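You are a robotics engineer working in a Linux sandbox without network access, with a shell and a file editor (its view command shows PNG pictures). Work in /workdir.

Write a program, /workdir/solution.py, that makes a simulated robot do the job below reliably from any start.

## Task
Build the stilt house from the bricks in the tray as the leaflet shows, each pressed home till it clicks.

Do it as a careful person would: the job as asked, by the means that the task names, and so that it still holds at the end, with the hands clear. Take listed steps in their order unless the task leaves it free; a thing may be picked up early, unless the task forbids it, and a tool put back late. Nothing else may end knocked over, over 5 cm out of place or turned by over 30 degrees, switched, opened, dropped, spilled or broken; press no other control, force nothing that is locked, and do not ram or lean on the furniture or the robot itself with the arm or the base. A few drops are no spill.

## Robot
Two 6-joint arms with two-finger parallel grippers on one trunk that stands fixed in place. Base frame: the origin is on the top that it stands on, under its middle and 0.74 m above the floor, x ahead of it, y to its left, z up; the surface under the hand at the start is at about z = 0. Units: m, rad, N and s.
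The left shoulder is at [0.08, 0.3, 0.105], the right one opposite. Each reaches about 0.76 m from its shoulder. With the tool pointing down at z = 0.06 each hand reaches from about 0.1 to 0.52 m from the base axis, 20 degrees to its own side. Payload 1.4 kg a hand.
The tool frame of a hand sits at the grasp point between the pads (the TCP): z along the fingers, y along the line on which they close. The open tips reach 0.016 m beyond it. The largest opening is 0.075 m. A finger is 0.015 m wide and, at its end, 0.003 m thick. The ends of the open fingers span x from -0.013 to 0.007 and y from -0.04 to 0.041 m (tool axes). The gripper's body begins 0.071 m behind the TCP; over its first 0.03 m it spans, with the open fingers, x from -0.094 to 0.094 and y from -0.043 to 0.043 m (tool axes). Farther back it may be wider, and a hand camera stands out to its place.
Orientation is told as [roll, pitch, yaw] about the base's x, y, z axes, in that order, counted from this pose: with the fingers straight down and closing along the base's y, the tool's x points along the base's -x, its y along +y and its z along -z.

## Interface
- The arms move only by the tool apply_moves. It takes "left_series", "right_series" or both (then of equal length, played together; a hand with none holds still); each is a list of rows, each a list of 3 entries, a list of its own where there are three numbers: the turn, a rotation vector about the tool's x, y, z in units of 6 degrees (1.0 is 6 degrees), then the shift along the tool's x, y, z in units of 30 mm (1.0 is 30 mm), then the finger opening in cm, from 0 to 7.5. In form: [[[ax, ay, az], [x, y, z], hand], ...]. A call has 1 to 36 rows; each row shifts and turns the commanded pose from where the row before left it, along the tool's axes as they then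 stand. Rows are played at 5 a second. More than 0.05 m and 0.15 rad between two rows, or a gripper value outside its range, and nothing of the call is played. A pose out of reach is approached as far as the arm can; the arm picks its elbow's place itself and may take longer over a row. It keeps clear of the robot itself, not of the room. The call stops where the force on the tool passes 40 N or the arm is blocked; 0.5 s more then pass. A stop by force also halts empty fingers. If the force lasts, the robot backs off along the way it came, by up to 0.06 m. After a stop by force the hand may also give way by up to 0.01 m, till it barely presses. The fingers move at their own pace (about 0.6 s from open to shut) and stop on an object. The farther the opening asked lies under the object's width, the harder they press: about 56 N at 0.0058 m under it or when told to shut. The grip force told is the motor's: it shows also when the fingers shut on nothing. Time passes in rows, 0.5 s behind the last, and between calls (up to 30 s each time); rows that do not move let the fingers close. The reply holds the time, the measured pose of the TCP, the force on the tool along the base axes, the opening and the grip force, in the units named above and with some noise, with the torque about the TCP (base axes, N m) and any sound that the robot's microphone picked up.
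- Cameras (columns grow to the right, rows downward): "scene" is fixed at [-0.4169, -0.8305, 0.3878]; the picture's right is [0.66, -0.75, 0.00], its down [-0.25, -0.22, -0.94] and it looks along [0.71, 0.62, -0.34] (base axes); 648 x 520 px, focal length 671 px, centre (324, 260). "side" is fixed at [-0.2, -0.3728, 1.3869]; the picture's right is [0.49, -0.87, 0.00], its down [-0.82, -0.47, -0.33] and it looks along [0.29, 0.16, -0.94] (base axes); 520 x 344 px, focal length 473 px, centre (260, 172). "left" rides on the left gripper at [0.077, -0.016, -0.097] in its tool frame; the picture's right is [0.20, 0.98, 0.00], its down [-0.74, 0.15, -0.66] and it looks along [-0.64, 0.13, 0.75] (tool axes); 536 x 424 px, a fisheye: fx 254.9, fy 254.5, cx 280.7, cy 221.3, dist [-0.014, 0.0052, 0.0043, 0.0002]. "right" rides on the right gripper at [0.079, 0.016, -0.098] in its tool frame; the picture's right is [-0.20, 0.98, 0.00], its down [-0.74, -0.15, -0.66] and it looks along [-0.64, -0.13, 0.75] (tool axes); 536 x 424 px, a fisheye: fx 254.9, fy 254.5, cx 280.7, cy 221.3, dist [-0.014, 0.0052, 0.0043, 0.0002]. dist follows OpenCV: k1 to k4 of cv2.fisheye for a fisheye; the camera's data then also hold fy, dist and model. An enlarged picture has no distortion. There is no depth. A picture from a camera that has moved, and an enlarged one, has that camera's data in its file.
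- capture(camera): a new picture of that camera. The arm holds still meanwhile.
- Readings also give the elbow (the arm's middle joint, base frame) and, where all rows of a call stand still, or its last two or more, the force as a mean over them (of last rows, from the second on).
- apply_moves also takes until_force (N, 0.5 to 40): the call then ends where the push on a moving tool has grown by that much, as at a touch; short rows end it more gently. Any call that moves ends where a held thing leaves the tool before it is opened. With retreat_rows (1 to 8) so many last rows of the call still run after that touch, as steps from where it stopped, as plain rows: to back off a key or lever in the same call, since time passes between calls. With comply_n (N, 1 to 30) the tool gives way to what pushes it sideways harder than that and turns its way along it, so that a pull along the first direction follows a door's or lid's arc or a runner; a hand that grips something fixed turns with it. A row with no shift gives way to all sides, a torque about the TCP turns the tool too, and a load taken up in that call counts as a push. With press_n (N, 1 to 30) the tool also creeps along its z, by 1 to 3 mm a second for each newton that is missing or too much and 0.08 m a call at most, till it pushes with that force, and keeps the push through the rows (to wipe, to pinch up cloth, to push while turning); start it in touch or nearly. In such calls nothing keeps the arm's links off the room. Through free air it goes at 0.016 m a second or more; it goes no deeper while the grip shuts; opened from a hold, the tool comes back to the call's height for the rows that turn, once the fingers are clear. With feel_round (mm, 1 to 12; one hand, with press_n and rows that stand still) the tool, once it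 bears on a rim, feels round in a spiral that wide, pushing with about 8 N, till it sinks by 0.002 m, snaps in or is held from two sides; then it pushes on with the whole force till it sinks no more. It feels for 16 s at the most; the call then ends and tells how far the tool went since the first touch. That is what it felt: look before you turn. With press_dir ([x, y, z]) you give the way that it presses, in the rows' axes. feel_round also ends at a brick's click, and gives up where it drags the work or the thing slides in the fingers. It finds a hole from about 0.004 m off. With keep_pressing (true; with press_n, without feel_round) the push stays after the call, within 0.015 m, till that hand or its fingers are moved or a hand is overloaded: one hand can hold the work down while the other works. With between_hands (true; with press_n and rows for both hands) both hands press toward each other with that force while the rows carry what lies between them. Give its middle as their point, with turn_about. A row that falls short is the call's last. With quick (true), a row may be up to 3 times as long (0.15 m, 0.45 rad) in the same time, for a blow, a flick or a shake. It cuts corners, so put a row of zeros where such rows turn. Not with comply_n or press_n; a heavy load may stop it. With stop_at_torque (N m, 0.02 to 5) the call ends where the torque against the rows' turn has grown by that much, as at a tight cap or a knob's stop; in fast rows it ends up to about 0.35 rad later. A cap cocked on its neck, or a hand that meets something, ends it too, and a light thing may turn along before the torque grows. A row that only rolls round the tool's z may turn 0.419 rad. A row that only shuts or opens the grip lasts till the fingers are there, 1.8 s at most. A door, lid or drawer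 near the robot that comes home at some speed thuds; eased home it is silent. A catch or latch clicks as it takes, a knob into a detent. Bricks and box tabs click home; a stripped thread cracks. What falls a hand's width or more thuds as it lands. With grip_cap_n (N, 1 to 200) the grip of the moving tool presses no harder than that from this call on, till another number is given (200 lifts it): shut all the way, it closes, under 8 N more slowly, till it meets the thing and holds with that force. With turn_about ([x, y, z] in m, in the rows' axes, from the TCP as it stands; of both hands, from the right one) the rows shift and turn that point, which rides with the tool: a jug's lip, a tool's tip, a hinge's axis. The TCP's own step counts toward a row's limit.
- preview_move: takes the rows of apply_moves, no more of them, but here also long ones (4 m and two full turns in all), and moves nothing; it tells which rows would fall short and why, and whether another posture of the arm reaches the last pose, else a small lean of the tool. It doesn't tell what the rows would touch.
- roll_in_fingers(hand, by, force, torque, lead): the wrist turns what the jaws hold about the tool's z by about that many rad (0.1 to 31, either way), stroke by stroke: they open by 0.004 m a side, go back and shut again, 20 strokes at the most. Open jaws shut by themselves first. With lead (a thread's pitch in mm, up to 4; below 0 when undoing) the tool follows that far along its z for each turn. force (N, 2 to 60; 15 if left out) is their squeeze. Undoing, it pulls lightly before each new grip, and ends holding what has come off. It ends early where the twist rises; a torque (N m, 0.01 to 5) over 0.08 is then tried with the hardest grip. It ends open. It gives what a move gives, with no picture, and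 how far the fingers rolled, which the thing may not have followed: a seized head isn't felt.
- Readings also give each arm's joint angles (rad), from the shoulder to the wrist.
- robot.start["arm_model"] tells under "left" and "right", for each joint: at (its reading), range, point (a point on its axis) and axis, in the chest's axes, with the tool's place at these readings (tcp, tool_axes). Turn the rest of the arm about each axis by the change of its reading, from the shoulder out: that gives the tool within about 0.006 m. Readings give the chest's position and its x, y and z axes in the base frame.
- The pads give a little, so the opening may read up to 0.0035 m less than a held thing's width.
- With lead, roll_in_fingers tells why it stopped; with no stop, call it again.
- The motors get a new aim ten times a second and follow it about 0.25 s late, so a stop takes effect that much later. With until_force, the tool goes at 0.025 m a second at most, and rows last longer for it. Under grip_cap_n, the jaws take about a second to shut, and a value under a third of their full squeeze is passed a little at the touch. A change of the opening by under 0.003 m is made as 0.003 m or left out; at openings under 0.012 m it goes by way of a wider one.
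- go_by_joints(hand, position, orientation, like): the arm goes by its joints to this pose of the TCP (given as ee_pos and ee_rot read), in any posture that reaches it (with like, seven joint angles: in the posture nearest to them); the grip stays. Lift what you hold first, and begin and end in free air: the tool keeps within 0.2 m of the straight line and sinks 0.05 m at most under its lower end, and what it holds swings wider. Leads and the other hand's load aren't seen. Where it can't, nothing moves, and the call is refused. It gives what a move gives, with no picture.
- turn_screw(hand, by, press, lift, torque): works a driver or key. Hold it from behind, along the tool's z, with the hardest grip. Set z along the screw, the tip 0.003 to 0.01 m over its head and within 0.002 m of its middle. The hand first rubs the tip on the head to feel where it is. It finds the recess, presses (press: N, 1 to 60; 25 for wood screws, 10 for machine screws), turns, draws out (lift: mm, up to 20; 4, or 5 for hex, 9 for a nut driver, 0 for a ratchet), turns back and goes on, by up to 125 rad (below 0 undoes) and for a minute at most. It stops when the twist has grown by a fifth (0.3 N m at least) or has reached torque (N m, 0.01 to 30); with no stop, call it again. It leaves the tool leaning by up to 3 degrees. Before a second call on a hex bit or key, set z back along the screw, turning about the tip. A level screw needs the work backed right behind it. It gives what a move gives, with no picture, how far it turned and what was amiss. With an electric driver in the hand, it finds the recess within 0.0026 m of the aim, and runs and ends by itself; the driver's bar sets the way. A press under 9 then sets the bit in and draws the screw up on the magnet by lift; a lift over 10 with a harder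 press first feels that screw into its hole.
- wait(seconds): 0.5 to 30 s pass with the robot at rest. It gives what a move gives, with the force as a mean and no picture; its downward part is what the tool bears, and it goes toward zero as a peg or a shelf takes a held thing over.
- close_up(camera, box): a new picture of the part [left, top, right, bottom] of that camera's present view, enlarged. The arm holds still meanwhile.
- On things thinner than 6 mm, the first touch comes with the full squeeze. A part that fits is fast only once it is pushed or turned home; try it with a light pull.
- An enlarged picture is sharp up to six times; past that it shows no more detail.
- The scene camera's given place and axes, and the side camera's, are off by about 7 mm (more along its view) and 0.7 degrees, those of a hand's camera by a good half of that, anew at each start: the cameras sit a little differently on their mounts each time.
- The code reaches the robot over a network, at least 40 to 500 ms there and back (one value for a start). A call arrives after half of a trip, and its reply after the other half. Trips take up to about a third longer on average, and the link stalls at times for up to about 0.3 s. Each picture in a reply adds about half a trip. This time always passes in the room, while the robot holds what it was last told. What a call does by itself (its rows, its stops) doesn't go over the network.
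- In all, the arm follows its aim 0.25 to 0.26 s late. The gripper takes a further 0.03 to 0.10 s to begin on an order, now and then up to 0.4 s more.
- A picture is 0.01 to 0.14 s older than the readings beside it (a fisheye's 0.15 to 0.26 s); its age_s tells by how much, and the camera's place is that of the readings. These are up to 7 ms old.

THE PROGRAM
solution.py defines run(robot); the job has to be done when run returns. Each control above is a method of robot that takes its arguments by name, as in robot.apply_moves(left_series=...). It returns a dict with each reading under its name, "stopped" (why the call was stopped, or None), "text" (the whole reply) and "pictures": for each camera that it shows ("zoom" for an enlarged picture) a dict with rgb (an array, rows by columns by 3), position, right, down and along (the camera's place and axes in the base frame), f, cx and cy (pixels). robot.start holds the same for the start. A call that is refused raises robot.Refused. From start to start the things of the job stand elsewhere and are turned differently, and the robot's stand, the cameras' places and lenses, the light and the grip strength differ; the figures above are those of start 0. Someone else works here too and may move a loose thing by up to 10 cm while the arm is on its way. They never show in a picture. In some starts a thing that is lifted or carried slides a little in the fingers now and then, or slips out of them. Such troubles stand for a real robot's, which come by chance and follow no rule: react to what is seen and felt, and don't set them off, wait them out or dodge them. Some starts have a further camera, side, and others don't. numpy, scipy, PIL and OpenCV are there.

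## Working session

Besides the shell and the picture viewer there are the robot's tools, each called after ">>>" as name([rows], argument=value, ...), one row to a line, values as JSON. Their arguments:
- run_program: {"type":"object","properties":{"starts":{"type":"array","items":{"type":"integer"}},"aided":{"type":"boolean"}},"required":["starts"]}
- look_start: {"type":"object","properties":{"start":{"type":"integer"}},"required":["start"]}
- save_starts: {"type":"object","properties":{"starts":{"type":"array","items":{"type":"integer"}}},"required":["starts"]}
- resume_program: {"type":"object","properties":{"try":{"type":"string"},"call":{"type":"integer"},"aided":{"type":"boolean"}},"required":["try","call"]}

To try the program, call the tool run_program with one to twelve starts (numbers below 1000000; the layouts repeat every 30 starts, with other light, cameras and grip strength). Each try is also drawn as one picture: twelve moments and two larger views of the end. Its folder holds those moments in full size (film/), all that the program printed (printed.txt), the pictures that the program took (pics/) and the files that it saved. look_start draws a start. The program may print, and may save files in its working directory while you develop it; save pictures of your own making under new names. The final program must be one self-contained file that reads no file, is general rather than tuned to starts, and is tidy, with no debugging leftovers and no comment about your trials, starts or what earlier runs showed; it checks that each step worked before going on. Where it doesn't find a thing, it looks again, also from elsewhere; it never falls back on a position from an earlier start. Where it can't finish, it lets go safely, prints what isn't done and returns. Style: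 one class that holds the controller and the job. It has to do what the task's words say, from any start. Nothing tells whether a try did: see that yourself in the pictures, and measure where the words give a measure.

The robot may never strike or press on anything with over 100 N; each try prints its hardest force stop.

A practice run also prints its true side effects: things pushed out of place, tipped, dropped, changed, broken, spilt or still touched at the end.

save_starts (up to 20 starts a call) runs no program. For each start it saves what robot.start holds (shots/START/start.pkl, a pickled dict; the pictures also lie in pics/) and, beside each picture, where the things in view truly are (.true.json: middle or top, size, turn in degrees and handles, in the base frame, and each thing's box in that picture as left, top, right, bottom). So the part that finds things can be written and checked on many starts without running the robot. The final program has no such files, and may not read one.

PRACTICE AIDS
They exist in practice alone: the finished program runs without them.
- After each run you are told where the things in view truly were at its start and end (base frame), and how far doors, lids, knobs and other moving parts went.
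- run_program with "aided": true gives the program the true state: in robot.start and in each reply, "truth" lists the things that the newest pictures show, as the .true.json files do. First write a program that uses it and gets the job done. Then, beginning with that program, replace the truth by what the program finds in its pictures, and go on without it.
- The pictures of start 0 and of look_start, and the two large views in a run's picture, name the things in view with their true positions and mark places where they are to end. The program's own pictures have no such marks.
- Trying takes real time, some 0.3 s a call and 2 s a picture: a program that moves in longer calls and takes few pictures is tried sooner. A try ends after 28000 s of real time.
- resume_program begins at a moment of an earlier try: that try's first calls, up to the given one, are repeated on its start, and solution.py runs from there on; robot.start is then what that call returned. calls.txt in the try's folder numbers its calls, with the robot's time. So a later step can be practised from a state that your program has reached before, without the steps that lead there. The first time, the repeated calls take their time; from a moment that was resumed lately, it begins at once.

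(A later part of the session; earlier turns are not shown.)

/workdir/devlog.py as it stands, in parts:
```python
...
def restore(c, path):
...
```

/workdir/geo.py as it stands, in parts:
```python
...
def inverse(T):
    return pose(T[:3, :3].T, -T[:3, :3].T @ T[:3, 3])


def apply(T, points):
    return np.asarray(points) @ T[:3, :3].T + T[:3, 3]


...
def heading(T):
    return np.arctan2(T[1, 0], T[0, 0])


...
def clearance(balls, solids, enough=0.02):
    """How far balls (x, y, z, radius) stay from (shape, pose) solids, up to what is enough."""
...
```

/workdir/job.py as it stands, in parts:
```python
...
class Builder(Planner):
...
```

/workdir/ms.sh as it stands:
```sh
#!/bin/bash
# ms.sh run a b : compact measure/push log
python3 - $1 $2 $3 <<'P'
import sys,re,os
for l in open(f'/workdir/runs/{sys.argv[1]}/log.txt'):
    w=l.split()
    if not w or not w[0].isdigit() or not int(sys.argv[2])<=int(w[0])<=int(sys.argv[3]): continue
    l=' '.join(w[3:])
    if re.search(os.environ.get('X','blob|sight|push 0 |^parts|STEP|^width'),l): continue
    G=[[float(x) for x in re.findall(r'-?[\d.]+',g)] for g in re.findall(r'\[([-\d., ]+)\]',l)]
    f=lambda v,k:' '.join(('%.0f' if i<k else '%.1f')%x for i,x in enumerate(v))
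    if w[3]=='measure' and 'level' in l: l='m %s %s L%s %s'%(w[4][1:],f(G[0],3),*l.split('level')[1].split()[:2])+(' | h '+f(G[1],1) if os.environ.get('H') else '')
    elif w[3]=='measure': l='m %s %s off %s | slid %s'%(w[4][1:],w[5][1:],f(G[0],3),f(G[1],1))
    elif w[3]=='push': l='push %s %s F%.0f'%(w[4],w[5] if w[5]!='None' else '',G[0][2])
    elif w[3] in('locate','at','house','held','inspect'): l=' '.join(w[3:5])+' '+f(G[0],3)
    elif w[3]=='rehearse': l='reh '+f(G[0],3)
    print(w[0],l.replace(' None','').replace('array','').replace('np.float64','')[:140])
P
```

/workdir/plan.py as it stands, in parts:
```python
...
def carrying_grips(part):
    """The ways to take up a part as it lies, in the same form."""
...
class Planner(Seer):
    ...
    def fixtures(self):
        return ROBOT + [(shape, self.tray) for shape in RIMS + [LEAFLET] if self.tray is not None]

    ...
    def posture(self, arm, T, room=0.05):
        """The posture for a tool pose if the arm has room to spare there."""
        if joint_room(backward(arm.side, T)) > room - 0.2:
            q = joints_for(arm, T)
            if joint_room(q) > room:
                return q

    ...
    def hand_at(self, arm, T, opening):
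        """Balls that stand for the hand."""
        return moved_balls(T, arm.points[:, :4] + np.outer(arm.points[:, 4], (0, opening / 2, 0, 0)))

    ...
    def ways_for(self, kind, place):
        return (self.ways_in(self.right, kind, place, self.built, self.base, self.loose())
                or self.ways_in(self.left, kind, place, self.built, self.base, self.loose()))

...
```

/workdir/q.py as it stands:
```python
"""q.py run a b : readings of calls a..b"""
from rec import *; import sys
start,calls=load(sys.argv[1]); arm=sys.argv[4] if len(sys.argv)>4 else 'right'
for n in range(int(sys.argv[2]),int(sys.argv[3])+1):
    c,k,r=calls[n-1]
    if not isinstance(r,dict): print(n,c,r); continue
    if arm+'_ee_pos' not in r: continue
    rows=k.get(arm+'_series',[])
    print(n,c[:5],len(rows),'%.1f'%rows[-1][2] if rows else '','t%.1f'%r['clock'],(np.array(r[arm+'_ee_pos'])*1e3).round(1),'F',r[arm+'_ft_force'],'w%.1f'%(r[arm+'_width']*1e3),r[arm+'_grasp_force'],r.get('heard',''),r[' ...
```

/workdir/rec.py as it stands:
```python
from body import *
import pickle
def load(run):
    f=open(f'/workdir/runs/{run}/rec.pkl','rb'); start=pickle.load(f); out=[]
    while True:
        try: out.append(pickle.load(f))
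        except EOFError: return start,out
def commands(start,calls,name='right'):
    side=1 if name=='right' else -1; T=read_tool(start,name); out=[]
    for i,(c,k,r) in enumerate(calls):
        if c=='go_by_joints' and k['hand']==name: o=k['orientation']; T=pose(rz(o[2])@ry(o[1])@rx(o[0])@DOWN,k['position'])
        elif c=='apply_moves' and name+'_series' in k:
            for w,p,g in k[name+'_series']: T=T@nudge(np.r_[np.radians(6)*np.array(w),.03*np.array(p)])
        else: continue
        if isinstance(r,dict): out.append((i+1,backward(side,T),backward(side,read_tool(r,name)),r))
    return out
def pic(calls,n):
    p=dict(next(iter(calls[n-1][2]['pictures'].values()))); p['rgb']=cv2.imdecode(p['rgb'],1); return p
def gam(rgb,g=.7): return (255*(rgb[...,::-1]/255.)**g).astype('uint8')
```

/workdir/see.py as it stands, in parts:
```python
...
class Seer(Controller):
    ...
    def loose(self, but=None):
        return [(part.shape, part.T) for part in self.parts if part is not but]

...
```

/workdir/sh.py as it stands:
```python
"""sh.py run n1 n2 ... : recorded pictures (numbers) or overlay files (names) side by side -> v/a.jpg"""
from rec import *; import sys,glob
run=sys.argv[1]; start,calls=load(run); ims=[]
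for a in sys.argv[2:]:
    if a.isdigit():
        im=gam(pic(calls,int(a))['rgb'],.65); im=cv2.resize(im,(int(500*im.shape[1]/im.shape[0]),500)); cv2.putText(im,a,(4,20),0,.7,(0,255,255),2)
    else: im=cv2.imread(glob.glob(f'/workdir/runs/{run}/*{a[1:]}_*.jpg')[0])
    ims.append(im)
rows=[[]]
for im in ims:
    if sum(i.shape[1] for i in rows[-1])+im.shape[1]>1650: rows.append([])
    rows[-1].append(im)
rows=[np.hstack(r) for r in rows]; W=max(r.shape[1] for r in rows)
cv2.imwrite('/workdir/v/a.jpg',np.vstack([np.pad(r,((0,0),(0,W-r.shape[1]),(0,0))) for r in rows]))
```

View /workdir/v/a.jpg

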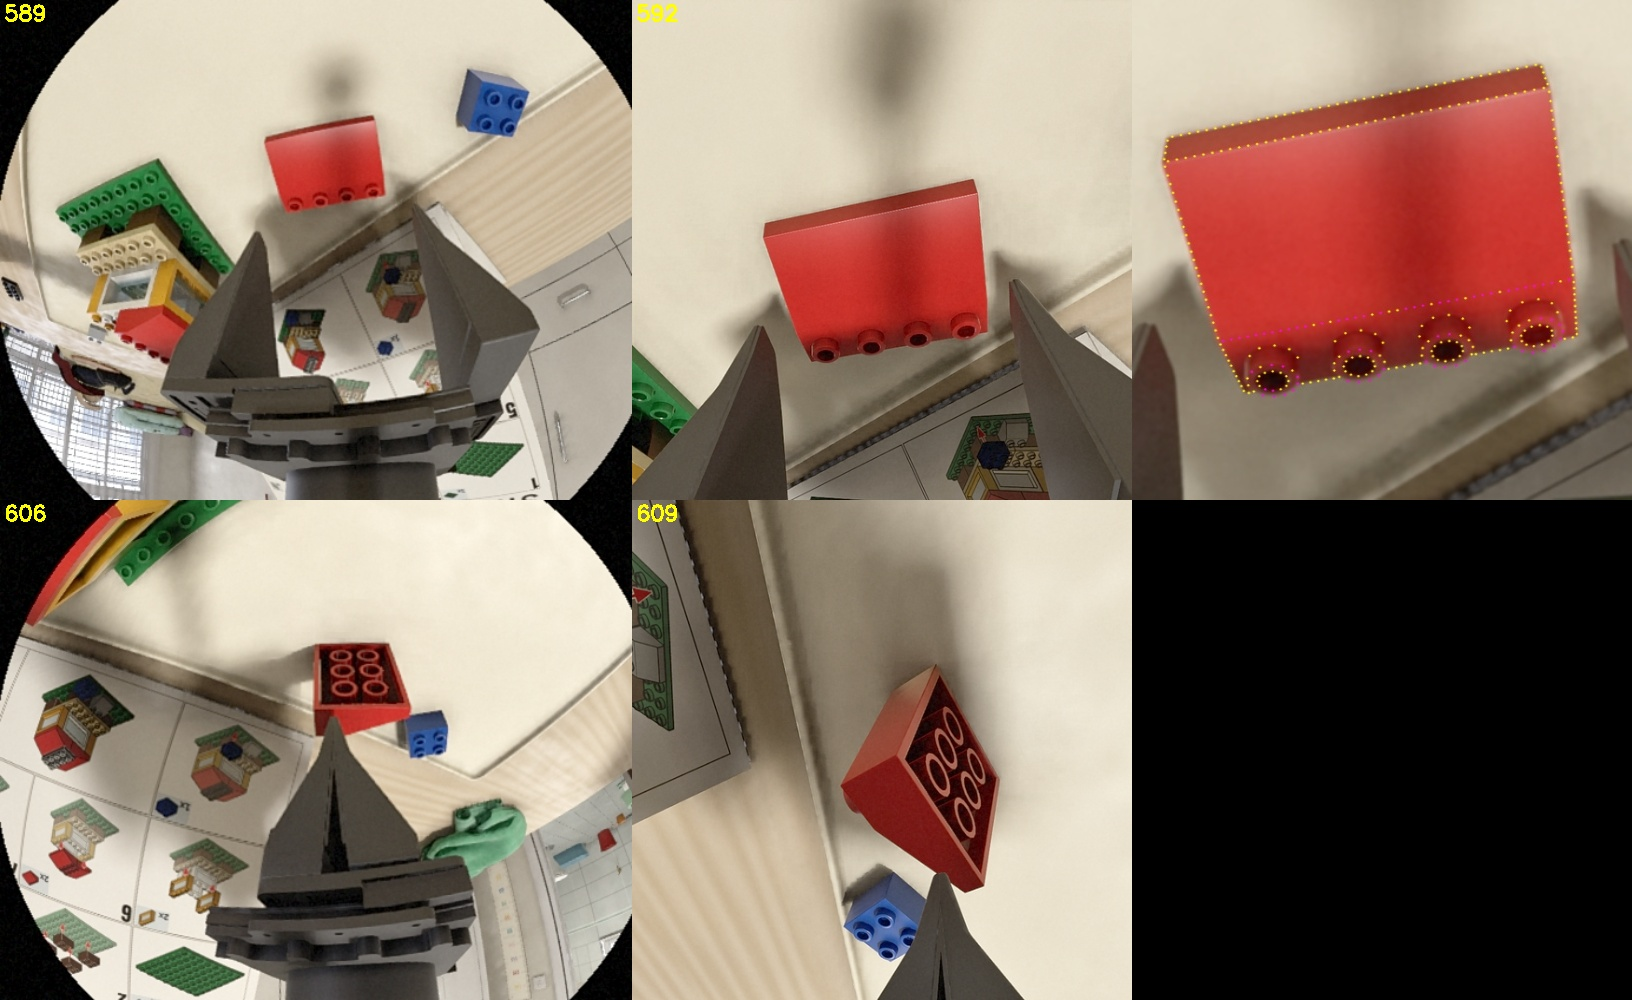

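```bash
cd /workdir && cat t18.py; awk '$1>=604 && $1<=645' runs/019_start108/log.txt | cut -c1-260 | grep -v sight; echo; awk '$1>=1155 && $1<=1195' runs/019_start107/log.txt | cut -c1-260; echo;  awk '$1>=683 && $1<=722' runs/019_start110/log.txt | cut -c1-260; echo; awk '$1>=485 && $1<=537' runs/019_start118/log.txt | cut -c1-260
```

```text
from plan import *; from lay import layout; from dbg import truth_pose
import pickle,time,sys
np.set_printoptions(precision=2,suppress=True,linewidth=200)
def world(n,C=Planner):
    c=C(NS(start=pickle.load(open(f'shots/{n}/start.pkl','rb')))); L=layout(n)
    for t in L:
        k=t['name'].split()[0]
        if k=='green': c.base=truth_pose(t)
        else:
            S=SHAPES[k]; T=truth_pose(t)
            if t['tilt']>5: T=pose(rz(np.radians(t['yaw'])),(*t['centre'][:2],0))@S.rests[2]
            c.parts.append(NS(kind=k,shape=S,T=T,score=1))
    P=np.vstack([apply(T,s.corners) for s,T in c.loose()+c.house() if T[2,3]>.002 and T[2,2]>.9]); Q=np.vstack([apply(T,s.corners) for s,T in c.loose() if T[2,3]<.002]+[np.array([[9,9,9.]])])
    a=np.radians(45 if n==24 else 0); R=rz(a); l=P@R; q=Q@R; best=None
    for x in np.arange(l[:,0].max()-TRAY_HALF[0]+.003,l[:,0].min()+TRAY_HALF[0],.002):
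        for y in np.arange(l[:,1].max()-TRAY_HALF[1]+.003,l[:,1].min()+TRAY_HALF[1],.002):
            m=min((TRAY_HALF-np.abs(l[:,:2]-(x,y))).min(),(np.abs(q[:,:2]-(x,y))-TRAY_HALF).max(1).min())
            if best is None or m>best[0]: best=(m,x,y)
    c.tray=pose(R)@shift(*best[1:]); c.margin=best[0]; return c
if __name__=='__main__':
  for n in map(int,sys.argv[1:]):
    c=world(n); t=time.process_time(); c.choose_front(); out=[]
    for kind,place in HOUSE:
        for _ in range(6):
            m=c.plan_step(kind,place) or c.plan_clearing(kind,place)
            if not m: out.append(kind.upper()+'!'); break
            if m.way: out.append('%s%s %.1f'%(kind[:3],'L'*(m.arm is c.left),m.cost)); c.parts=[p for p in c.parts if p is not m.part]; break
            out.append(m.arm.name[0].upper()+('' if m.part.kind==kind else '('+m.part.kind+')')+('>' if upright(m.part.T) else '^%.2f'%m.spot[2,2])); m.part.T=settled(m.part.shape,m.spot)
        c.built.append((SHAPES[kind],place))
    print(n,'%.0fs m%.0f f%.0f'%(time.process_time()-t,c.margin*1e3,np.degrees(heading(c.base))),' '.join(out),flush=True)
 604  997  59    house 0.54 [-1.88  3.62  2.01 -1.08 -1.46 -0.18]
 609 1011  59       blob red [424.  25.  16.] size 0.45 spread -0.004 ('0.21', np.float64(1.0), array([1.  , 0.38]))
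 610 1011  59       blob brown [403.  15.  16.] size 1.03 spread 0.016 ('0.20', np.float64(1.0), array([0.96, 0.61]))
 611 1011  60       blob brown [555. -21.  16.] size 0.31 spread 0.005 ('0.21', np.float64(1.0), array([1. , 0.3]))
 612 1011  60       blob beige [474. -39.   8.] size 0.42 spread 0.005 ('0.21', np.float64(1.0), array([1.  , 0.13]))
 612 1011  60 PLAN red False
 616 1022  60       blob beige [-39. 657.   8.] size 0.38 spread 0.005 ('0.15', np.float64(1.0), array([1.  , 0.39]))
 617 1022  61       blob white [265. 496.  27.] size 0.41 spread 0.031 ('0.00', np.float64(1.0), array([1. , 0.3]))
 626 1037  61       blob brown [419.   1.  16.] size 0.32 spread 0.008 ('0.30', np.float64(1.0), array([0.  , 0.55]))
 632 1046  62       blob white [ -72. -534.   27.] size 0.71 spread 0.028 ('0.12', np.float64(1.0), array([0.31, 0.74]))
 641 1060  63       blob white [ 565. -407.   27.] size 0.47 spread 0.017 ('0.00', np.float64(1.0), array([0.83, 0.6 ]))
 642 1060  63       blob white [ 484. -378.   27.] size 0.31 spread -0.008 ('0.14', np.float64(1.0), array([0.02, 0.  ]))
 644 1066  63 parts [('beige', 94, 691, 0.31, -1), ('blue', 435, 91, 0.5, 1), ('black', 138, -467, 0.48, 1), ('grey', 313, -482, 0.51, 1), ('red', 571, -309, 0.32, 1)]
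 644 1066  63 PLAN red None

1155 1350  99    lost 0.13
1155 1350  99 TROUBLE the yellow part isn't where it was None None
1159 1355 103    house 0.50 [-2.67  1.37  1.66  0.77  0.39  0.88]
1162 1362 105       blob yellow [ 245. -365.   27.] size 1.72 spread 0.004 ('0.45', np.float64(0.0), array([1.  , 0.51]))
1164 1366 105 PLAN yellow False
1168 1372 105       blob beige [ 98. 666.   8.] size 0.43 spread -0.004 ('0.14', np.float64(1.0), array([1.  , 0.49]))
1169 1372 106       blob beige [-16. 657.   8.] size 0.37 spread 0.013 ('0.16', np.float64(1.0), array([1.  , 0.33]))
1170 1372 106       blob white [263. 493.  27.] size 0.47 spread 0.038 ('0.09', np.float64(1.0), array([1. , 0.1]))
1184 1390 107       blob white [ -79. -553.   27.] size 0.64 spread 0.017 ('0.13', np.float64(1.0), array([1.  , 0.28]))
1194 1404 108 parts [('blue', 365, 242, 0.61, 1), ('red', 397, -19, 0.46, 1), ('red', 369, -338, 0.49, 1), ('black', 145, -439, 0.53, 1), ('grey', 434, -356, 0.44, 1), ('yellow', 238, -384, 0.45, 0)]
1194 1404 109 PLAN yellow ('black', 'right', array([ 116.47, -496.64]), array([ 145.39, -439.43]), np.float64(-0.9), 'lean 0')

 683 1097  77 TROUBLE the yellow part isn't between the fingers None None
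 687 1102  81    house 0.39 [-0.85 -4.8  -2.59  0.52 -0.95 -0.03]
 690 1111  82       blob yellow [307. 136.  27.] size 0.39 spread 0.010 ('0.09', np.float64(1.0), array([1.  , 0.38]))
 693 1115  83       blob yellow [305. 139.  27.] size 0.95 spread 0.008 ('0.44', np.float64(0.0), array([0.99, 0.53]))
 693 1115  83 PLAN yellow False
 697 1125  83       blob white [269. 535.  27.] size 0.42 spread 0.032 ('0.00', np.float64(1.0), array([0.99, 0.35]))
 708 1142  84       blob white [263. 601.  27.] size 0.35 spread -0.011 ('0.11', np.float64(1.0), array([1.  , 0.16]))
 712 1147  85       blob white [ -71. -583.   27.] size 0.71 spread 0.048 ('0.12', np.float64(1.0), array([0.9 , 0.26]))
 722 1164  85 parts [('beige', 77, 671, 0.33, -1), ('red', 424, 37, 0.57, 1), ('blue', 324, 256, 0.6, 1), ('black', 262, -424, 0.48, 1), ('grey', 401, -382, 0.41, 1), ('red', 388, -304, 0.46, 1), ('yellow', 286, 154, 0.44, 0)]
 722 1164  86 PLAN yellow ('blue', 'left', array([439.16, 171.01]), array([323.66, 255.57]), np.float64(-0.0), 'lean 0')

 486  710  43    at grip [-37.33  -5.41   0.94  -1.66  11.25   5.31]
 488  713  43    at grip [-53.25  -9.32  -0.79  -2.27  13.71   8.43]
 489  715  43    width 60.0 of 63.6 49.9
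 492  722  43 TROUBLE the white part can't be seen in the fingers None None
 495  726  46    house 0.38 [ 2.28 -4.91  4.38  0.73 -2.97 -2.98]
 505  747  47 PLAN white False
 509  754  48       blob white [252. 499.  27.] size 0.57 spread 0.048 ('0.00', np.float64(1.0), array([1.  , 0.34]))
 512  759  49       blob beige [407. 221.   8.] size 0.32 spread -0.003 ('0.09', np.float64(1.0), array([0.27, 0.11]))
 517  766  49       blob grey [ 279. -121.   16.] size 0.39 spread -0.001 ('0.16', np.float64(1.0), array([0.92, 0.5 ]))
 525  777  51       blob white [ -48. -530.   27.] size 0.57 spread 0.020 ('0.17', np.float64(-0.0), array([0.79, 0.47]))
 528  782  51       blob grey [ 279. -123.   16.] size 0.61 spread 0.005 ('0.21', np.float64(1.0), array([1.  , 0.37]))
 531  786  51       blob grey [ 278. -123.   16.] size 0.79 spread 0.005 ('0.19', np.float64(1.0), array([1.  , 0.67]))
 537  795  52 parts [('red', 381, 17, 0.54, 1), ('blue', 271, 125, 0.55, 1), ('yellow', 417, 249, 0.63, 1), ('yellow', 311, 25, 0.57, 1), ('red', 395, -326, 0.45, 1), ('black', 266, -451, 0.51, 1), ('grey', 261, -310, 0.53, 1)]
 537  795  52 PLAN white None
```

```bash
cd /workdir && grep -h "TROUBLE" runs/01[4-9]_*/log.txt | cut -d' ' -f1-40 | sed 's/.*TROUBLE//; s/the [a-z]* part/the X part/' | cut -c1-70 | sort | uniq -c | sort -rn; grep "slipped" runs/01[4-9]_*/log.txt | cut -c1-140; ls runs/019_start118; cat runs/019_start118/printed.txt | tail -20
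```

```text
     43  the X part doesn't go in None None
     24  the right arm was stopped None None
     19  the house isn't where it was None None
     16  the X part isn't between the fingers None None
     14  the X part has gone None None
     13  the house can't be found None None
      8  the X part isn't where it was None None
      7  there is no room to set a part down None None
      4  there is no free way None
      3  the X part can't be taken that way None None
      2  the X part isn't between the fingers None
      2  the X part has gone None
      2  the X part can't be seen in the fingers None None
      2  it found no way there; nothing moved None None
      1  the right arm was stopped stopped in row 8 (right hand): the held thi
      1  the right arm was stopped stopped in row 1 (right hand): the force on
      1  the house isn't where it was None
      1  the X part has gone None thud
0045_sight.jpg
0048_sight.jpg
0051_sight.jpg
0054_sight.jpg
0057_sight.jpg
0061_sight.jpg
0064_sight.jpg
0067_sight.jpg
0071_house.jpg
0118_locate.jpg
0120_locate.jpg
0128_measure.jpg
0131_measure.jpg
0134_measure.jpg
0136_measure.jpg
0141_inspect.jpg
0144_locate.jpg
0146_locate.jpg
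0154_measure.jpg
0157_measure.jpg
0160_measure.jpg
0163_measure.jpg
0166_measure.jpg
0169_measure.jpg
0172_measure.jpg
0174_measure.jpg
0179_inspect.jpg
0182_locate.jpg
0184_locate.jpg
0190_measure.jpg
0193_measure.jpg
0196_measure.jpg
0198_measure.jpg
0200_measure.jpg
0202_measure.jpg
0204_measure.jpg
0206_measure.jpg
0209_measure.jpg
0212_measure.jpg
0215_measure.jpg
0217_measure.jpg
0219_measure.jpg
0221_measure.jpg
0223_measure.jpg
0228_inspect.jpg
0232_locate.jpg
0234_locate.jpg
0240_held.jpg
0248_locate.jpg
0250_locate.jpg
0260_measure.jpg
0263_measure.jpg
0266_measure.jpg
0269_measure.jpg
0272_measure.jpg
0275_measure.jpg
0278_measure.jpg
0281_measure.jpg
0283_measure.jpg
0285_measure.jpg
0287_measure.jpg
0290_measure.jpg
0292_measure.jpg
0294_measure.jpg
0296_measure.jpg
0299_measure.jpg
0302_measure.jpg
0304_measure.jpg
0306_measure.jpg
0308_measure.jpg
0311_measure.jpg
0313_measure.jpg
0318_inspect.jpg
0321_locate.jpg
0323_locate.jpg
0333_measure.jpg
0336_measure.jpg
0339_measure.jpg
0342_measure.jpg
0345_measure.jpg
0348_measure.jpg
0350_measure.jpg
0352_measure.jpg
0354_measure.jpg
0359_inspect.jpg
0363_locate.jpg
0365_locate.jpg
0375_held.jpg
0383_locate.jpg
0385_locate.jpg
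0395_house.jpg
0404_locate.jpg
0406_locate.jpg
0412_measure.jpg
0415_measure.jpg
0418_measure.jpg
0421_measure.jpg
0424_measure.jpg
0427_measure.jpg
0430_measure.jpg
0433_measure.jpg
0436_measure.jpg
0438_measure.jpg
0440_measure.jpg
0445_inspect.jpg
0448_locate.jpg
0450_locate.jpg
0458_measure.jpg
0461_measure.jpg
0464_measure.jpg
0467_measure.jpg
0470_measure.jpg
0472_measure.jpg
0477_inspect.jpg
0480_locate.jpg
0482_locate.jpg
0495_house.jpg
calls.txt
film
film.png
log.txt
meas.pkl
pics
printed.txt
rec.pkl
solution.py
state_115.pkl
state_141.pkl
state_179.pkl
state_228.pkl
state_318.pkl
state_359.pkl
state_445.pkl
state_477.pkl
Not built in: white, yellow, yellow, red, red, black, grey, blue
```

```bash
cd /workdir && grep "held thi\|thud" runs/01[4-9]_*/log.txt | cut -c1-330; python3 - <<'P'
# jumps in how the part sits in the fingers, and thuds
from rec import *; import glob,re
for run in sorted(glob.glob('runs/019_*'))+sorted(glob.glob('runs/017_*')):
    start,calls=load(run[5:])
    print(run[5:],[(i+1,r.get('heard')) for i,(c,k,r) in enumerate(calls) if isinstance(r,dict) and r.get('heard') and not set(r['heard'].split(', '))<={'click','pop'}],
      [(i+1,r['stopped'][:60]) for i,(c,k,r) in enumerate(calls) if isinstance(r,dict) and r.get('stopped')][:4])
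P
```

```text
runs/017_start102/log.txt: 260  310  35 TROUBLE the brown part has gone None thud
runs/017_start104/log.txt: 979 1448 102 TROUBLE the right arm was stopped stopped in row 8 (right hand): the held thing left the tool; the commanded pose is now the measured one None
019_start106 [] []
019_start107 [] []
019_start108 [] []
019_start109 [] []
019_start110 [] []
019_start111 [] []
019_start112 [] []
019_start113 [] []
019_start115 [] []
019_start116 [] [(411, 'stopped in row 1 (right hand): the force on the tool passed ')]
019_start117 [] []
019_start118 [] []
017_start100 [] []
017_start101 [] []
017_start102 [(255, 'thud')] []
017_start103 [] []
017_start104 [] [(979, 'stopped in row 8 (right hand): the held thing left the tool;')]
017_start105 [] []
```

```bash
cd /workdir && ./ms.sh 019_start109 1120 1160 | tail -22; python3 q.py 019_start109 1128 1153 | cut -c1-130; python3 sh.py 019_start109 1133 1138 1141 1152 1154 && echo ok; python3 - <<'P'
from rec import *
start,calls=load('019_start109')
print([ (c,list(r)) for c,k,r in calls if c=='close_up'][0])
P
```

```text
1120 m .52 .39 off 17 -13 -2 2.2 7.4 5.6 | slid 101 -0.1 -0.2 -2.2
1123 m .53 .39 off 29 -17 -0 2.3 8.6 5.8 | slid 108 -0.0 -0.1 -2.5
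1126 m .52 .39 off 18 -15 -5 2.4 8.1 5.7 | slid 112 -0.1 -0.2 -2.5
1129 m .53 .40 off 27 -10 2 2.2 9.3 5.8 | slid 113 -0.2 -0.2 -2.4
1132 m .52 .40 off 23 -14 -7 2.2 8.1 5.7 | slid 116 -0.2 -0.2 -2.5
1135 m .51 .39 off 22 -12 -0 2.0 8.5 5.6 | slid 118 -0.3 -0.2 -2.3
1135 TROUBLE the grey part doesn't go in
1139 house 0.46 -16 30 -1551 -1.1 -1.2 -0.8
1141 held 0.45 0 84 -1 -1.3 -0.5 -0.7
1150 PLAN grey ('grey', 'right', ([ 272.57, -489.7 ]), ([ 272.57, -469.7 ]), (16.1), 'lean 0')
1152 TROUBLE the grey part has gone
1155 house 0.02 0 0 -2293 -60.4 -12.8 3.3
1158 house 0.14 1 1 -1097 -123.0 67.3 4.8
1158 TROUBLE the house can't be found
1128 apply 7 0.0 t1783.8 [ 250.4 -274.4   40.4] F [-4.2, 3.3, 18.5] w30.6 59.1   
1130 apply 3 0.0 t1786.0 [ 254.4 -267.3   55.8] F [-0.3, -1.1, -2.2] w30.6 59.0   
1131 apply 7 0.0 t1788.2 [ 251.4 -274.3   40.4] F [-3.8, 3.9, 18.0] w30.6 58.9   
1133 apply 3 0.0 t1790.4 [ 252.3 -269.2   56.2] F [0.2, -0.3, -2.1] w30.6 59.4   
1134 apply 7 0.0 t1792.6 [ 251.1 -274.6   40.6] F [-3.5, 4.6, 18.3] w30.6 58.6   
1136 apply 6 0.0 t1795.4 [ 251.3 -280.2   84.4] F [-0.7, 1.2, -2.3] w30.6 59.0   
1137 apply 14 0.0 t1799.1 [ 276.6 -345.6  168.1] F [-2.2, 1.9, -2.6] w30.6 59.5   
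1140 apply 10 0.0 t1810.2 [ 282.3 -484.2   88.4] F [2.6, -2.0, 0.8] w30.6 58.9   
1142 apply 4 0.0 t1812.5 [ 289.8 -498.7   74.7] F [-1.2, -4.2, 5.8] w30.6 59.0   
1143 apply 7 0.0 t1814.7 [ 293.4 -497.3   50.1] F [-1.7, -1.6, 8.1] w30.6 59.2   
1144 apply 2 4.6 t1816.2 [ 291.6 -500.    49.7] F [-1.3, -2.6, 8.6] w45.3 0.1   
1145 apply 5 4.6 t1818.0 [ 294.4 -499.3   75.2] F [0.9, -1.5, -2.7] w45.6 0.0   
1146 apply 17 0.0 t1822.3 [ 254.5 -299.3  166.8] F [-0.7, -1.2, 1.8] w0.0 45.1   
1149 apply 12 0.0 t1827.2 [ 283.5 -256.4   87.9] F [0.1, 0.0, 1.8] w0.0 45.8   
1151 apply 26 4.6 t1834.6 [ 253.5 -472.1  107.9] F [-4.9, 2.2, 26.9] w45.8 2.3   
1153 apply 8 4.6 t1837.7 [ 302.5 -345.2  125.5] F [-3.4, 0.5, -0.7] w45.4 0.1   
('close_up', ['stopped', 'text', '1.84 times; it has an f, cx and cy of its own', 'pictures'])Traceback (most recent call last):
  File "/workdir/sh.py", line 6, in <module>
    im=gam(pic(calls,int(a))['rgb'],.65); im=cv2.resize(im,(int(500*im.shape[1]/im.shape[0]),500)); cv2.putText(im,a,(4,20),0,.7,(0,255,255),2)
           ~~~^^^^^^^^^^^^^^
  File "/workdir/rec.py", line 18, in pic
    p=dict(next(iter(calls[n-1][2]['pictures'].values()))); p['rgb']=cv2.imdecode(p['rgb'],1); return p
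           ~~~~^^^^^^^^^^^^^^^^^^^^^^^^^^^^^^^^^^^^^^^^^^
StopIteration
```

```bash
cd /workdir && python3 sh.py 019_start109 1135 1138 1141 1147 1152 1154 && echo ok; ./ms.sh 019_start109 812 900 | grep -v "^[0-9]* m \|push" ; ./ms.sh 019_start109 825 850
```

```text
ok
816 inspect 0.50 -6 5 -0 0.2 -0.1 -0.0
816 SET black ['click'] -1.1220335350323185e-05
816 PLAN grey ('grey', 'right', ([ 352.57, -489.7 ]), ([ 381.78, -452.67]), (2.8), 'lean 0')
819 locate 0.56 0 -0 1 -0.7 1.6 -0.1
821 locate 0.56 -0 -0 -3 0.2 0.6 -0.2
823 at grip -0 -7 1 -0.3 -0.9 6.0
825 at grip 1 -14 1 -1.1 -0.9 5.8
827 at grip -0 -10 -1 -2.0 -1.4 5.4
831 held 0.50 0 5 0 0.6 -0.5 1.2
835 PLAN grey ('grey', 'right', 'direct', ([ 352.57, -489.7 ]), (3.7), 'lean 27')
838 locate 0.51 -0 0 -3 -2.6 -0.8 1.2
840 locate 0.50 0 0 3 -0.3 -1.2 -0.7
842 at grip 15 -7 -2 -2.2 -0.3 -6.4
844 at grip 11 4 -2 -0.2 -0.7 -5.2
846 at grip 5 2 -3 -0.3 -0.3 -1.9
825 at grip 1 -14 1 -1.1 -0.9 5.8
827 at grip -0 -10 -1 -2.0 -1.4 5.4
831 held 0.50 0 5 0 0.6 -0.5 1.2
835 PLAN grey ('grey', 'right', 'direct', ([ 352.57, -489.7 ]), (3.7), 'lean 27')
838 locate 0.51 -0 0 -3 -2.6 -0.8 1.2
840 locate 0.50 0 0 3 -0.3 -1.2 -0.7
842 at grip 15 -7 -2 -2.2 -0.3 -6.4
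844 at grip 11 4 -2 -0.2 -0.7 -5.2
846 at grip 5 2 -3 -0.3 -0.3 -1.9
850 m .55 .45 off 6 -42 9 13.0 1.7 46.6 | slid 36 0.8 -0.3 -1.7
```

View /workdir/v/a.jpg

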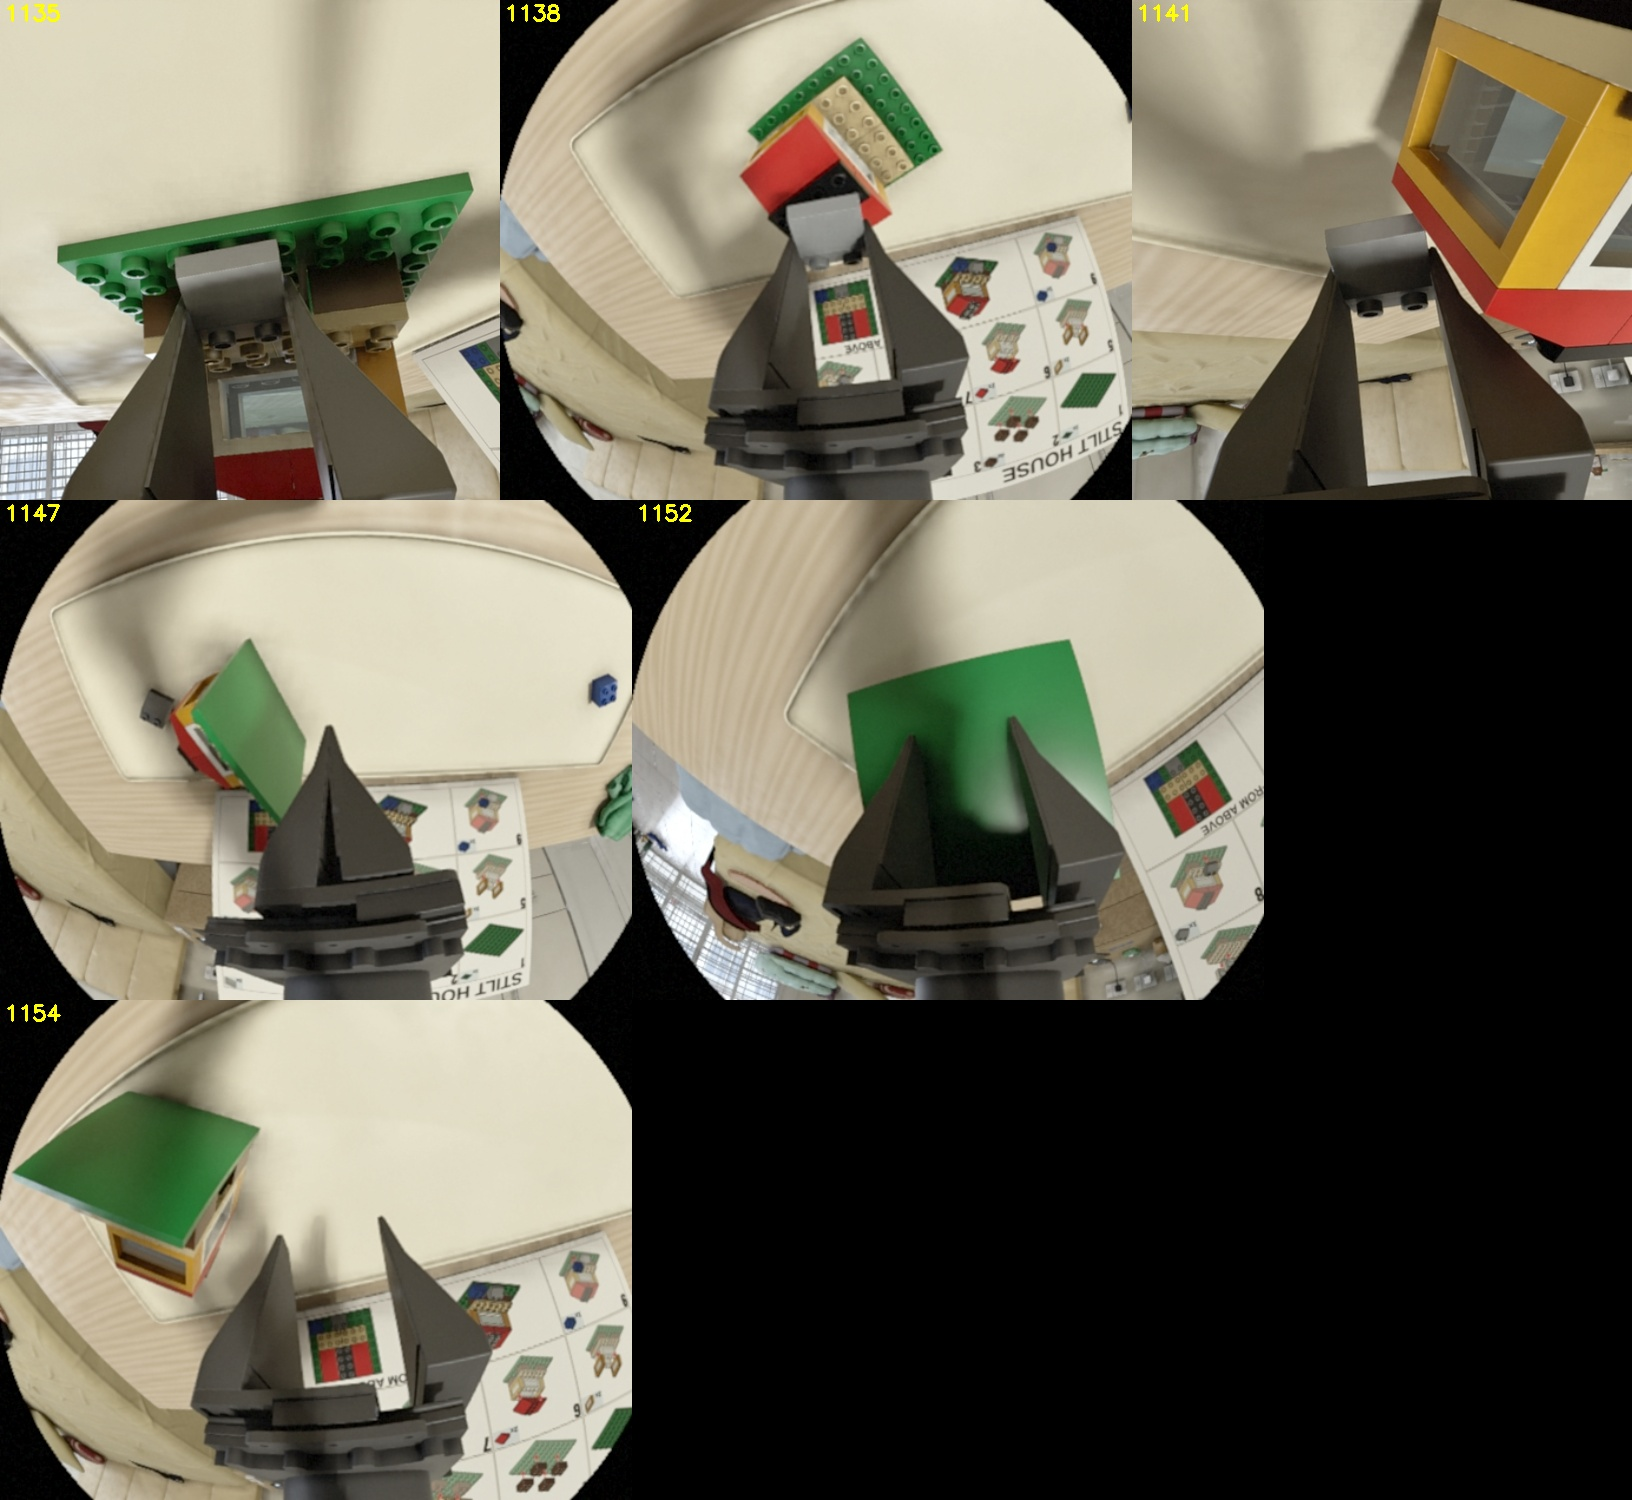

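```bash
cd /workdir && ./ms.sh 019_start109 850 915 | cut -c1-80; python3 sh.py 019_start109 @0853 @0859 @0880 && echo ok
```

```text
850 m .55 .45 off 6 -42 9 13.0 1.7 46.6 | slid 36 0.8 -0.3 -1.7
853 m .55 .40 off 7 -11 6 2.0 1.7 7.4 | slid 42 1.0 -0.2 -2.3
856 m .53 .40 off 8 -20 6 2.8 4.3 5.5 | slid 45 0.9 -0.3 -2.2
859 m .55 .40 off 11 -16 1 2.1 4.4 5.6 | slid 47 1.0 -0.2 -2.2
862 m .54 .40 off 13 -13 -5 2.0 5.0 5.7 | slid 49 0.9 -0.2 -2.2
865 m .53 .40 off 21 -6 -4 1.9 6.4 5.8 | slid 50 0.8 -0.2 -2.2
868 m .54 .40 off 30 -17 6 2.2 7.4 5.9 | slid 56 0.9 -0.2 -2.2
871 m .54 .40 off 27 -12 -2 2.1 8.6 5.9 | slid 59 0.8 -0.2 -2.2
874 m .53 .39 off 31 -10 4 2.1 8.8 6.0 | slid 60 0.8 -0.2 -2.2
877 m .54 .39 off 34 -9 0 2.1 8.6 6.1 | slid 61 0.8 -0.2 -2.4
880 m .55 .41 off 30 -15 1 2.1 8.9 5.8 | slid 65 0.7 -0.2 -2.2
883 m .53 .40 off 28 -14 -2 2.1 8.6 5.8 | slid 69 0.6 -0.2 -2.3
886 m .55 .40 off 30 -16 -1 2.1 8.4 5.8 | slid 73 0.6 -0.2 -2.3
889 m .54 .40 off 30 -12 -1 2.2 9.4 5.8 | slid 78 0.5 -0.2 -2.3
892 m .53 .39 off 23 -14 -3 2.0 8.4 5.7 | slid 81 0.4 -0.2 -2.3
895 m .55 .40 off 29 -17 -3 2.0 8.9 5.8 | slid 85 0.4 -0.2 -2.3
898 m .55 .39 off 29 -11 -4 2.1 9.1 5.8 | slid 87 0.3 -0.2 -2.4
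901 m .55 .40 off 30 -10 -1 2.0 8.9 5.8 | slid 88 0.3 -0.2 -2.3
901 TROUBLE the grey part doesn't go in
905 house 0.45 -5 -3 17 -0.9 -2.9 0.8
907 held 0.49 0 61 -2 -0.8 -0.5 -0.7
915 PLAN grey ('grey', 'right', 'direct', ([ 272.57, -449.7 ]), (4.3), 'lean 27'
ok
```

View /workdir/v/a.jpg

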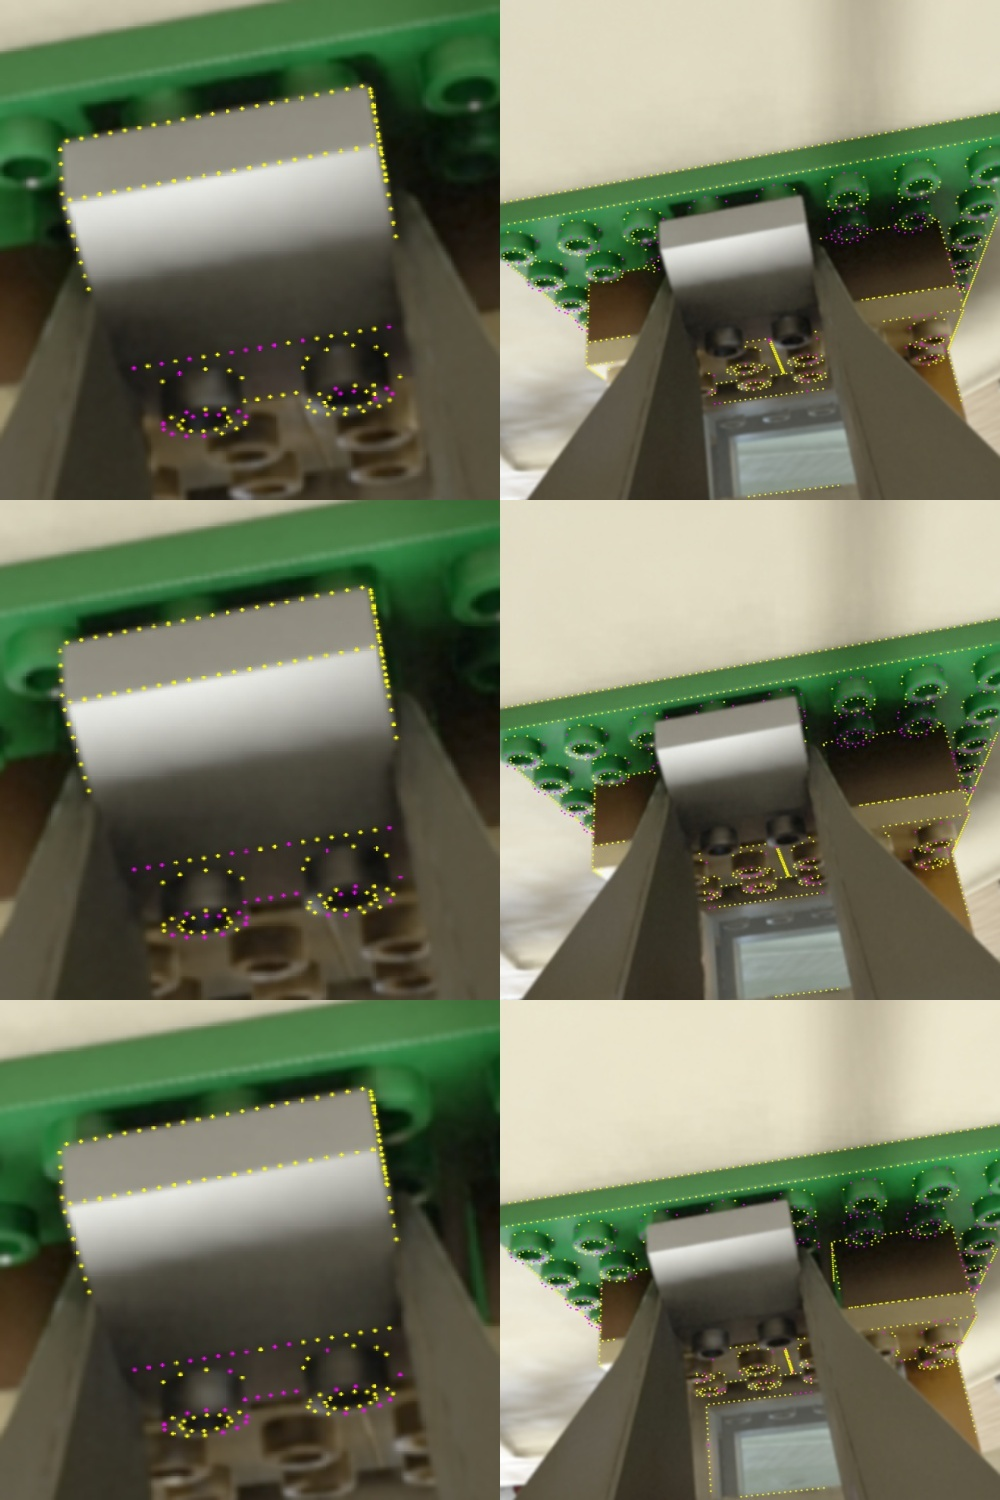

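```bash
cd /workdir && ls runs/019_start117/state* && cat > t36.py <<'P'
from job import *; import devlog, time
np.set_printoptions(precision=3,suppress=True,linewidth=200)
c=Builder.__new__(Builder); devlog.restore(c,'runs/019_start117/state_325.pkl')
print([(p.kind,p.T[:2,3],np.degrees(heading(p.T)).round()) for p in c.parts]); print(c.tray[:2,3],np.degrees(heading(c.tray)),c.base[:2,3],np.degrees(heading(c.base)))
part=[p for p in c.parts if p.kind=='beige'][0]
print(apply(inverse(c.tray),part.T[:3,3]))
kind,place=HOUSE[5]
print('ways',len(c.ways_for(kind,place)))
for arm in c.arms:
    for g in carrying_grips(part):
        T=part.T@g.T; q=c.posture(arm,T)
        if q is not None:
            print(arm.name,g.on_studs,'lean %.0f'%np.degrees(np.arccos(-g.T[2,2])),'cost %.1f'%g.cost,['%.1f'%(1e3*clearance(c.hand_at(arm,T,g.width+.006),s,.01)) for s in (c.fixtures()[:-1],c.fixtures()[-1:],c.loose(part))])
P
python3 t36.py; python3 sh.py 019_start117 $(python3 - <<'P'
from rec import *
start,calls=load('019_start117')
print(*[i+1 for i,(c,k,r) in enumerate(calls) if c=='capture' and 325<i<350 and k['camera']=='left'][3:5])
P
)
```

```text
runs/019_start117/state_117.pkl
runs/019_start117/state_169.pkl
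runs/019_start117/state_206.pkl
runs/019_start117/state_247.pkl
runs/019_start117/state_292.pkl
runs/019_start117/state_325.pkl
[('yellow', array([0.274, 0.334]), np.float64(71.0)), ('yellow', array([0.37 , 0.327]), np.float64(91.0)), ('red', array([0.354, 0.164]), np.float64(7.0)), ('blue', array([0.284, 0.241]), np.float64(10.0)), ('beige', array([0.434, 0.098]), np.float64(89.0)), ('white', array([0.067, 0.139]), np.float64(82.0)), ('black', array([ 0.244, -0.357]), np.float64(87.0)), ('red', array([ 0.37 , -0.236]), np.float64(-178.0)), ('grey', array([ 0.239, -0.217]), np.float64(91.0)), ('white', array([ 0.436, -0.279]), np.float64(110.0))]
[ 0.331 -0.071] -2.220446049250313e-16 [ 0.352 -0.099] -115.62893370621676
[0.103 0.169 0.001]
ways 2
right False lean 30 cost 0.8 ['-3.8', '10.0', '10.0']
right False lean 30 cost 0.9 ['-3.8', '10.0', '10.0']
right False lean 30 cost 0.9 ['-3.7', '10.0', '10.0']
right False lean 44 cost 1.1 ['-3.8', '10.0', '10.0']
right False lean 30 cost 1.2 ['-3.9', '10.0', '10.0']
right False lean 30 cost 1.2 ['-3.6', '10.0', '10.0']
right False lean 44 cost 1.2 ['-3.8', '10.0', '10.0']
right False lean 44 cost 1.2 ['-3.7', '10.0', '10.0']
right False lean 15 cost 1.3 ['-4.0', '10.0', '10.0']
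right False lean 44 cost 1.6 ['-3.9', '10.0', '10.0']
right False lean 44 cost 1.6 ['-3.6', '10.0', '10.0']
right False lean 30 cost 1.7 ['-3.4', '10.0', '10.0']
right False lean 30 cost 1.7 ['-3.9', '10.0', '10.0']
right False lean 44 cost 2.0 ['-3.4', '10.0', '10.0']
right False lean 44 cost 2.0 ['-3.9', '10.0', '10.0']
left False lean 0 cost 0.0 ['-3.3', '10.0', '10.0']
left False lean 0 cost 0.0 ['-3.3', '10.0', '10.0']
left False lean 0 cost 0.1 ['-3.3', '10.0', '10.0']
left False lean 0 cost 0.1 ['-3.4', '10.0', '10.0']
left False lean 0 cost 0.1 ['-3.2', '10.0', '10.0']
left False lean 0 cost 0.1 ['-3.3', '10.0', '10.0']
left False lean 15 cost 0.4 ['-3.8', '10.0', '10.0']
left False lean 15 cost 0.4 ['-3.8', '10.0', '10.0']
left False lean 15 cost 0.4 ['-3.8', '10.0', '10.0']
left False lean 0 cost 0.4 ['-3.4', '10.0', '10.0']
left False lean 0 cost 0.4 ['-3.5', '10.0', '10.0']
left False lean 0 cost 0.4 ['-3.1', '10.0', '10.0']
left False lean 0 cost 0.4 ['-3.1', '10.0', '10.0']
left False lean 15 cost 0.5 ['-3.9', '10.0', '10.0']
left False lean 15 cost 0.5 ['-3.9', '10.0', '10.0']
left False lean 15 cost 0.5 ['-3.8', '10.0', '10.0']
left False lean 15 cost 0.5 ['-3.8', '10.0', '10.0']
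left False lean 15 cost 0.5 ['-3.8', '10.0', '10.0']
left False lean 15 cost 0.5 ['-3.7', '10.0', '10.0']
left False lean 25 cost 0.6 ['-3.8', '8.9', '10.0']
left False lean 30 cost 0.8 ['-3.8', '10.0', '10.0']
left False lean 25 cost 0.8 ['-3.9', '6.8', '10.0']
left False lean 25 cost 0.8 ['-3.8', '8.9', '10.0']
left False lean 15 cost 0.8 ['-4.0', '10.0', '10.0']
left False lean 15 cost 0.8 ['-4.0', '10.0', '10.0']
left False lean 15 cost 0.8 ['-3.9', '10.0', '10.0']
left False lean 15 cost 0.8 ['-3.7', '10.0', '10.0']
left False lean 15 cost 0.8 ['-3.7', '10.0', '10.0']
left False lean 15 cost 0.8 ['-3.6', '10.0', '10.0']
left False lean 30 cost 0.9 ['-3.8', '10.0', '10.0']
left False lean 30 cost 0.9 ['-3.7', '10.0', '10.0']
left False lean 0 cost 0.9 ['-3.0', '10.0', '10.0']
left False lean 0 cost 0.9 ['-3.0', '10.0', '10.0']
left False lean 0 cost 0.9 ['-3.6', '10.0', '10.0']
left False lean 25 cost 1.1 ['-4.0', '4.9', '10.0']
left False lean 25 cost 1.1 ['-3.7', '10.0', '10.0']
left False lean 44 cost 1.1 ['-3.8', '10.0', '10.0']
left False lean 30 cost 1.2 ['-3.9', '10.0', '10.0']
left False lean 30 cost 1.2 ['-3.6', '10.0', '10.0']
left False lean 44 cost 1.2 ['-3.8', '10.0', '10.0']
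left False lean 44 cost 1.2 ['-3.7', '10.0', '10.0']
left False lean 15 cost 1.3 ['-3.4', '10.0', '10.0']
left False lean 15 cost 1.3 ['-3.5', '10.0', '10.0']
left False lean 15 cost 1.3 ['-3.5', '10.0', '10.0']
left False lean 15 cost 1.3 ['-3.4', '10.0', '10.0']
left False lean 15 cost 1.3 ['-3.9', '10.0', '10.0']
left False lean 15 cost 1.3 ['-3.9', '10.0', '10.0']
left False lean 44 cost 1.6 ['-3.9', '10.0', '10.0']
left False lean 44 cost 1.6 ['-3.6', '10.0', '10.0']
left False lean 25 cost 1.6 ['-3.5', '10.0', '10.0']
left False lean 25 cost 1.6 ['-3.4', '3.5', '10.0']
left False lean 25 cost 1.6 ['-3.9', '2.4', '10.0']
left False lean 30 cost 1.7 ['-3.5', '10.0', '10.0']
left False lean 30 cost 1.7 ['-3.9', '10.0', '10.0']
left True lean 0 cost 2.0 ['-1.1', '10.0', '10.0']
left True lean 0 cost 2.0 ['-1.1', '10.0', '10.0']
left False lean 44 cost 2.0 ['-3.4', '10.0', '10.0']
left False lean 44 cost 2.0 ['-3.9', '10.0', '10.0']
left True lean 0 cost 2.4 ['-1.2', '10.0', '10.0']
left True lean 0 cost 2.4 ['-1.2', '10.0', '10.0']
left True lean 0 cost 2.4 ['-1.0', '10.0', '10.0']
left True lean 0 cost 2.4 ['-1.0', '10.0', '10.0']
left True lean 14 cost 2.5 ['-1.1', '10.0', '10.0']
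left True lean 14 cost 2.5 ['-1.1', '10.0', '10.0']
left True lean 14 cost 2.5 ['-1.0', '10.0', '10.0']
left True lean 14 cost 2.9 ['-1.2', '10.0', '10.0']
left True lean 14 cost 2.9 ['-1.2', '10.0', '10.0']
left True lean 14 cost 2.9 ['-1.2', '10.0', '10.0']
left True lean 14 cost 2.9 ['-0.9', '10.0', '10.0']
left True lean 14 cost 2.9 ['-0.9', '10.0', '10.0']
left True lean 14 cost 2.9 ['-0.9', '10.0', '10.0']
```

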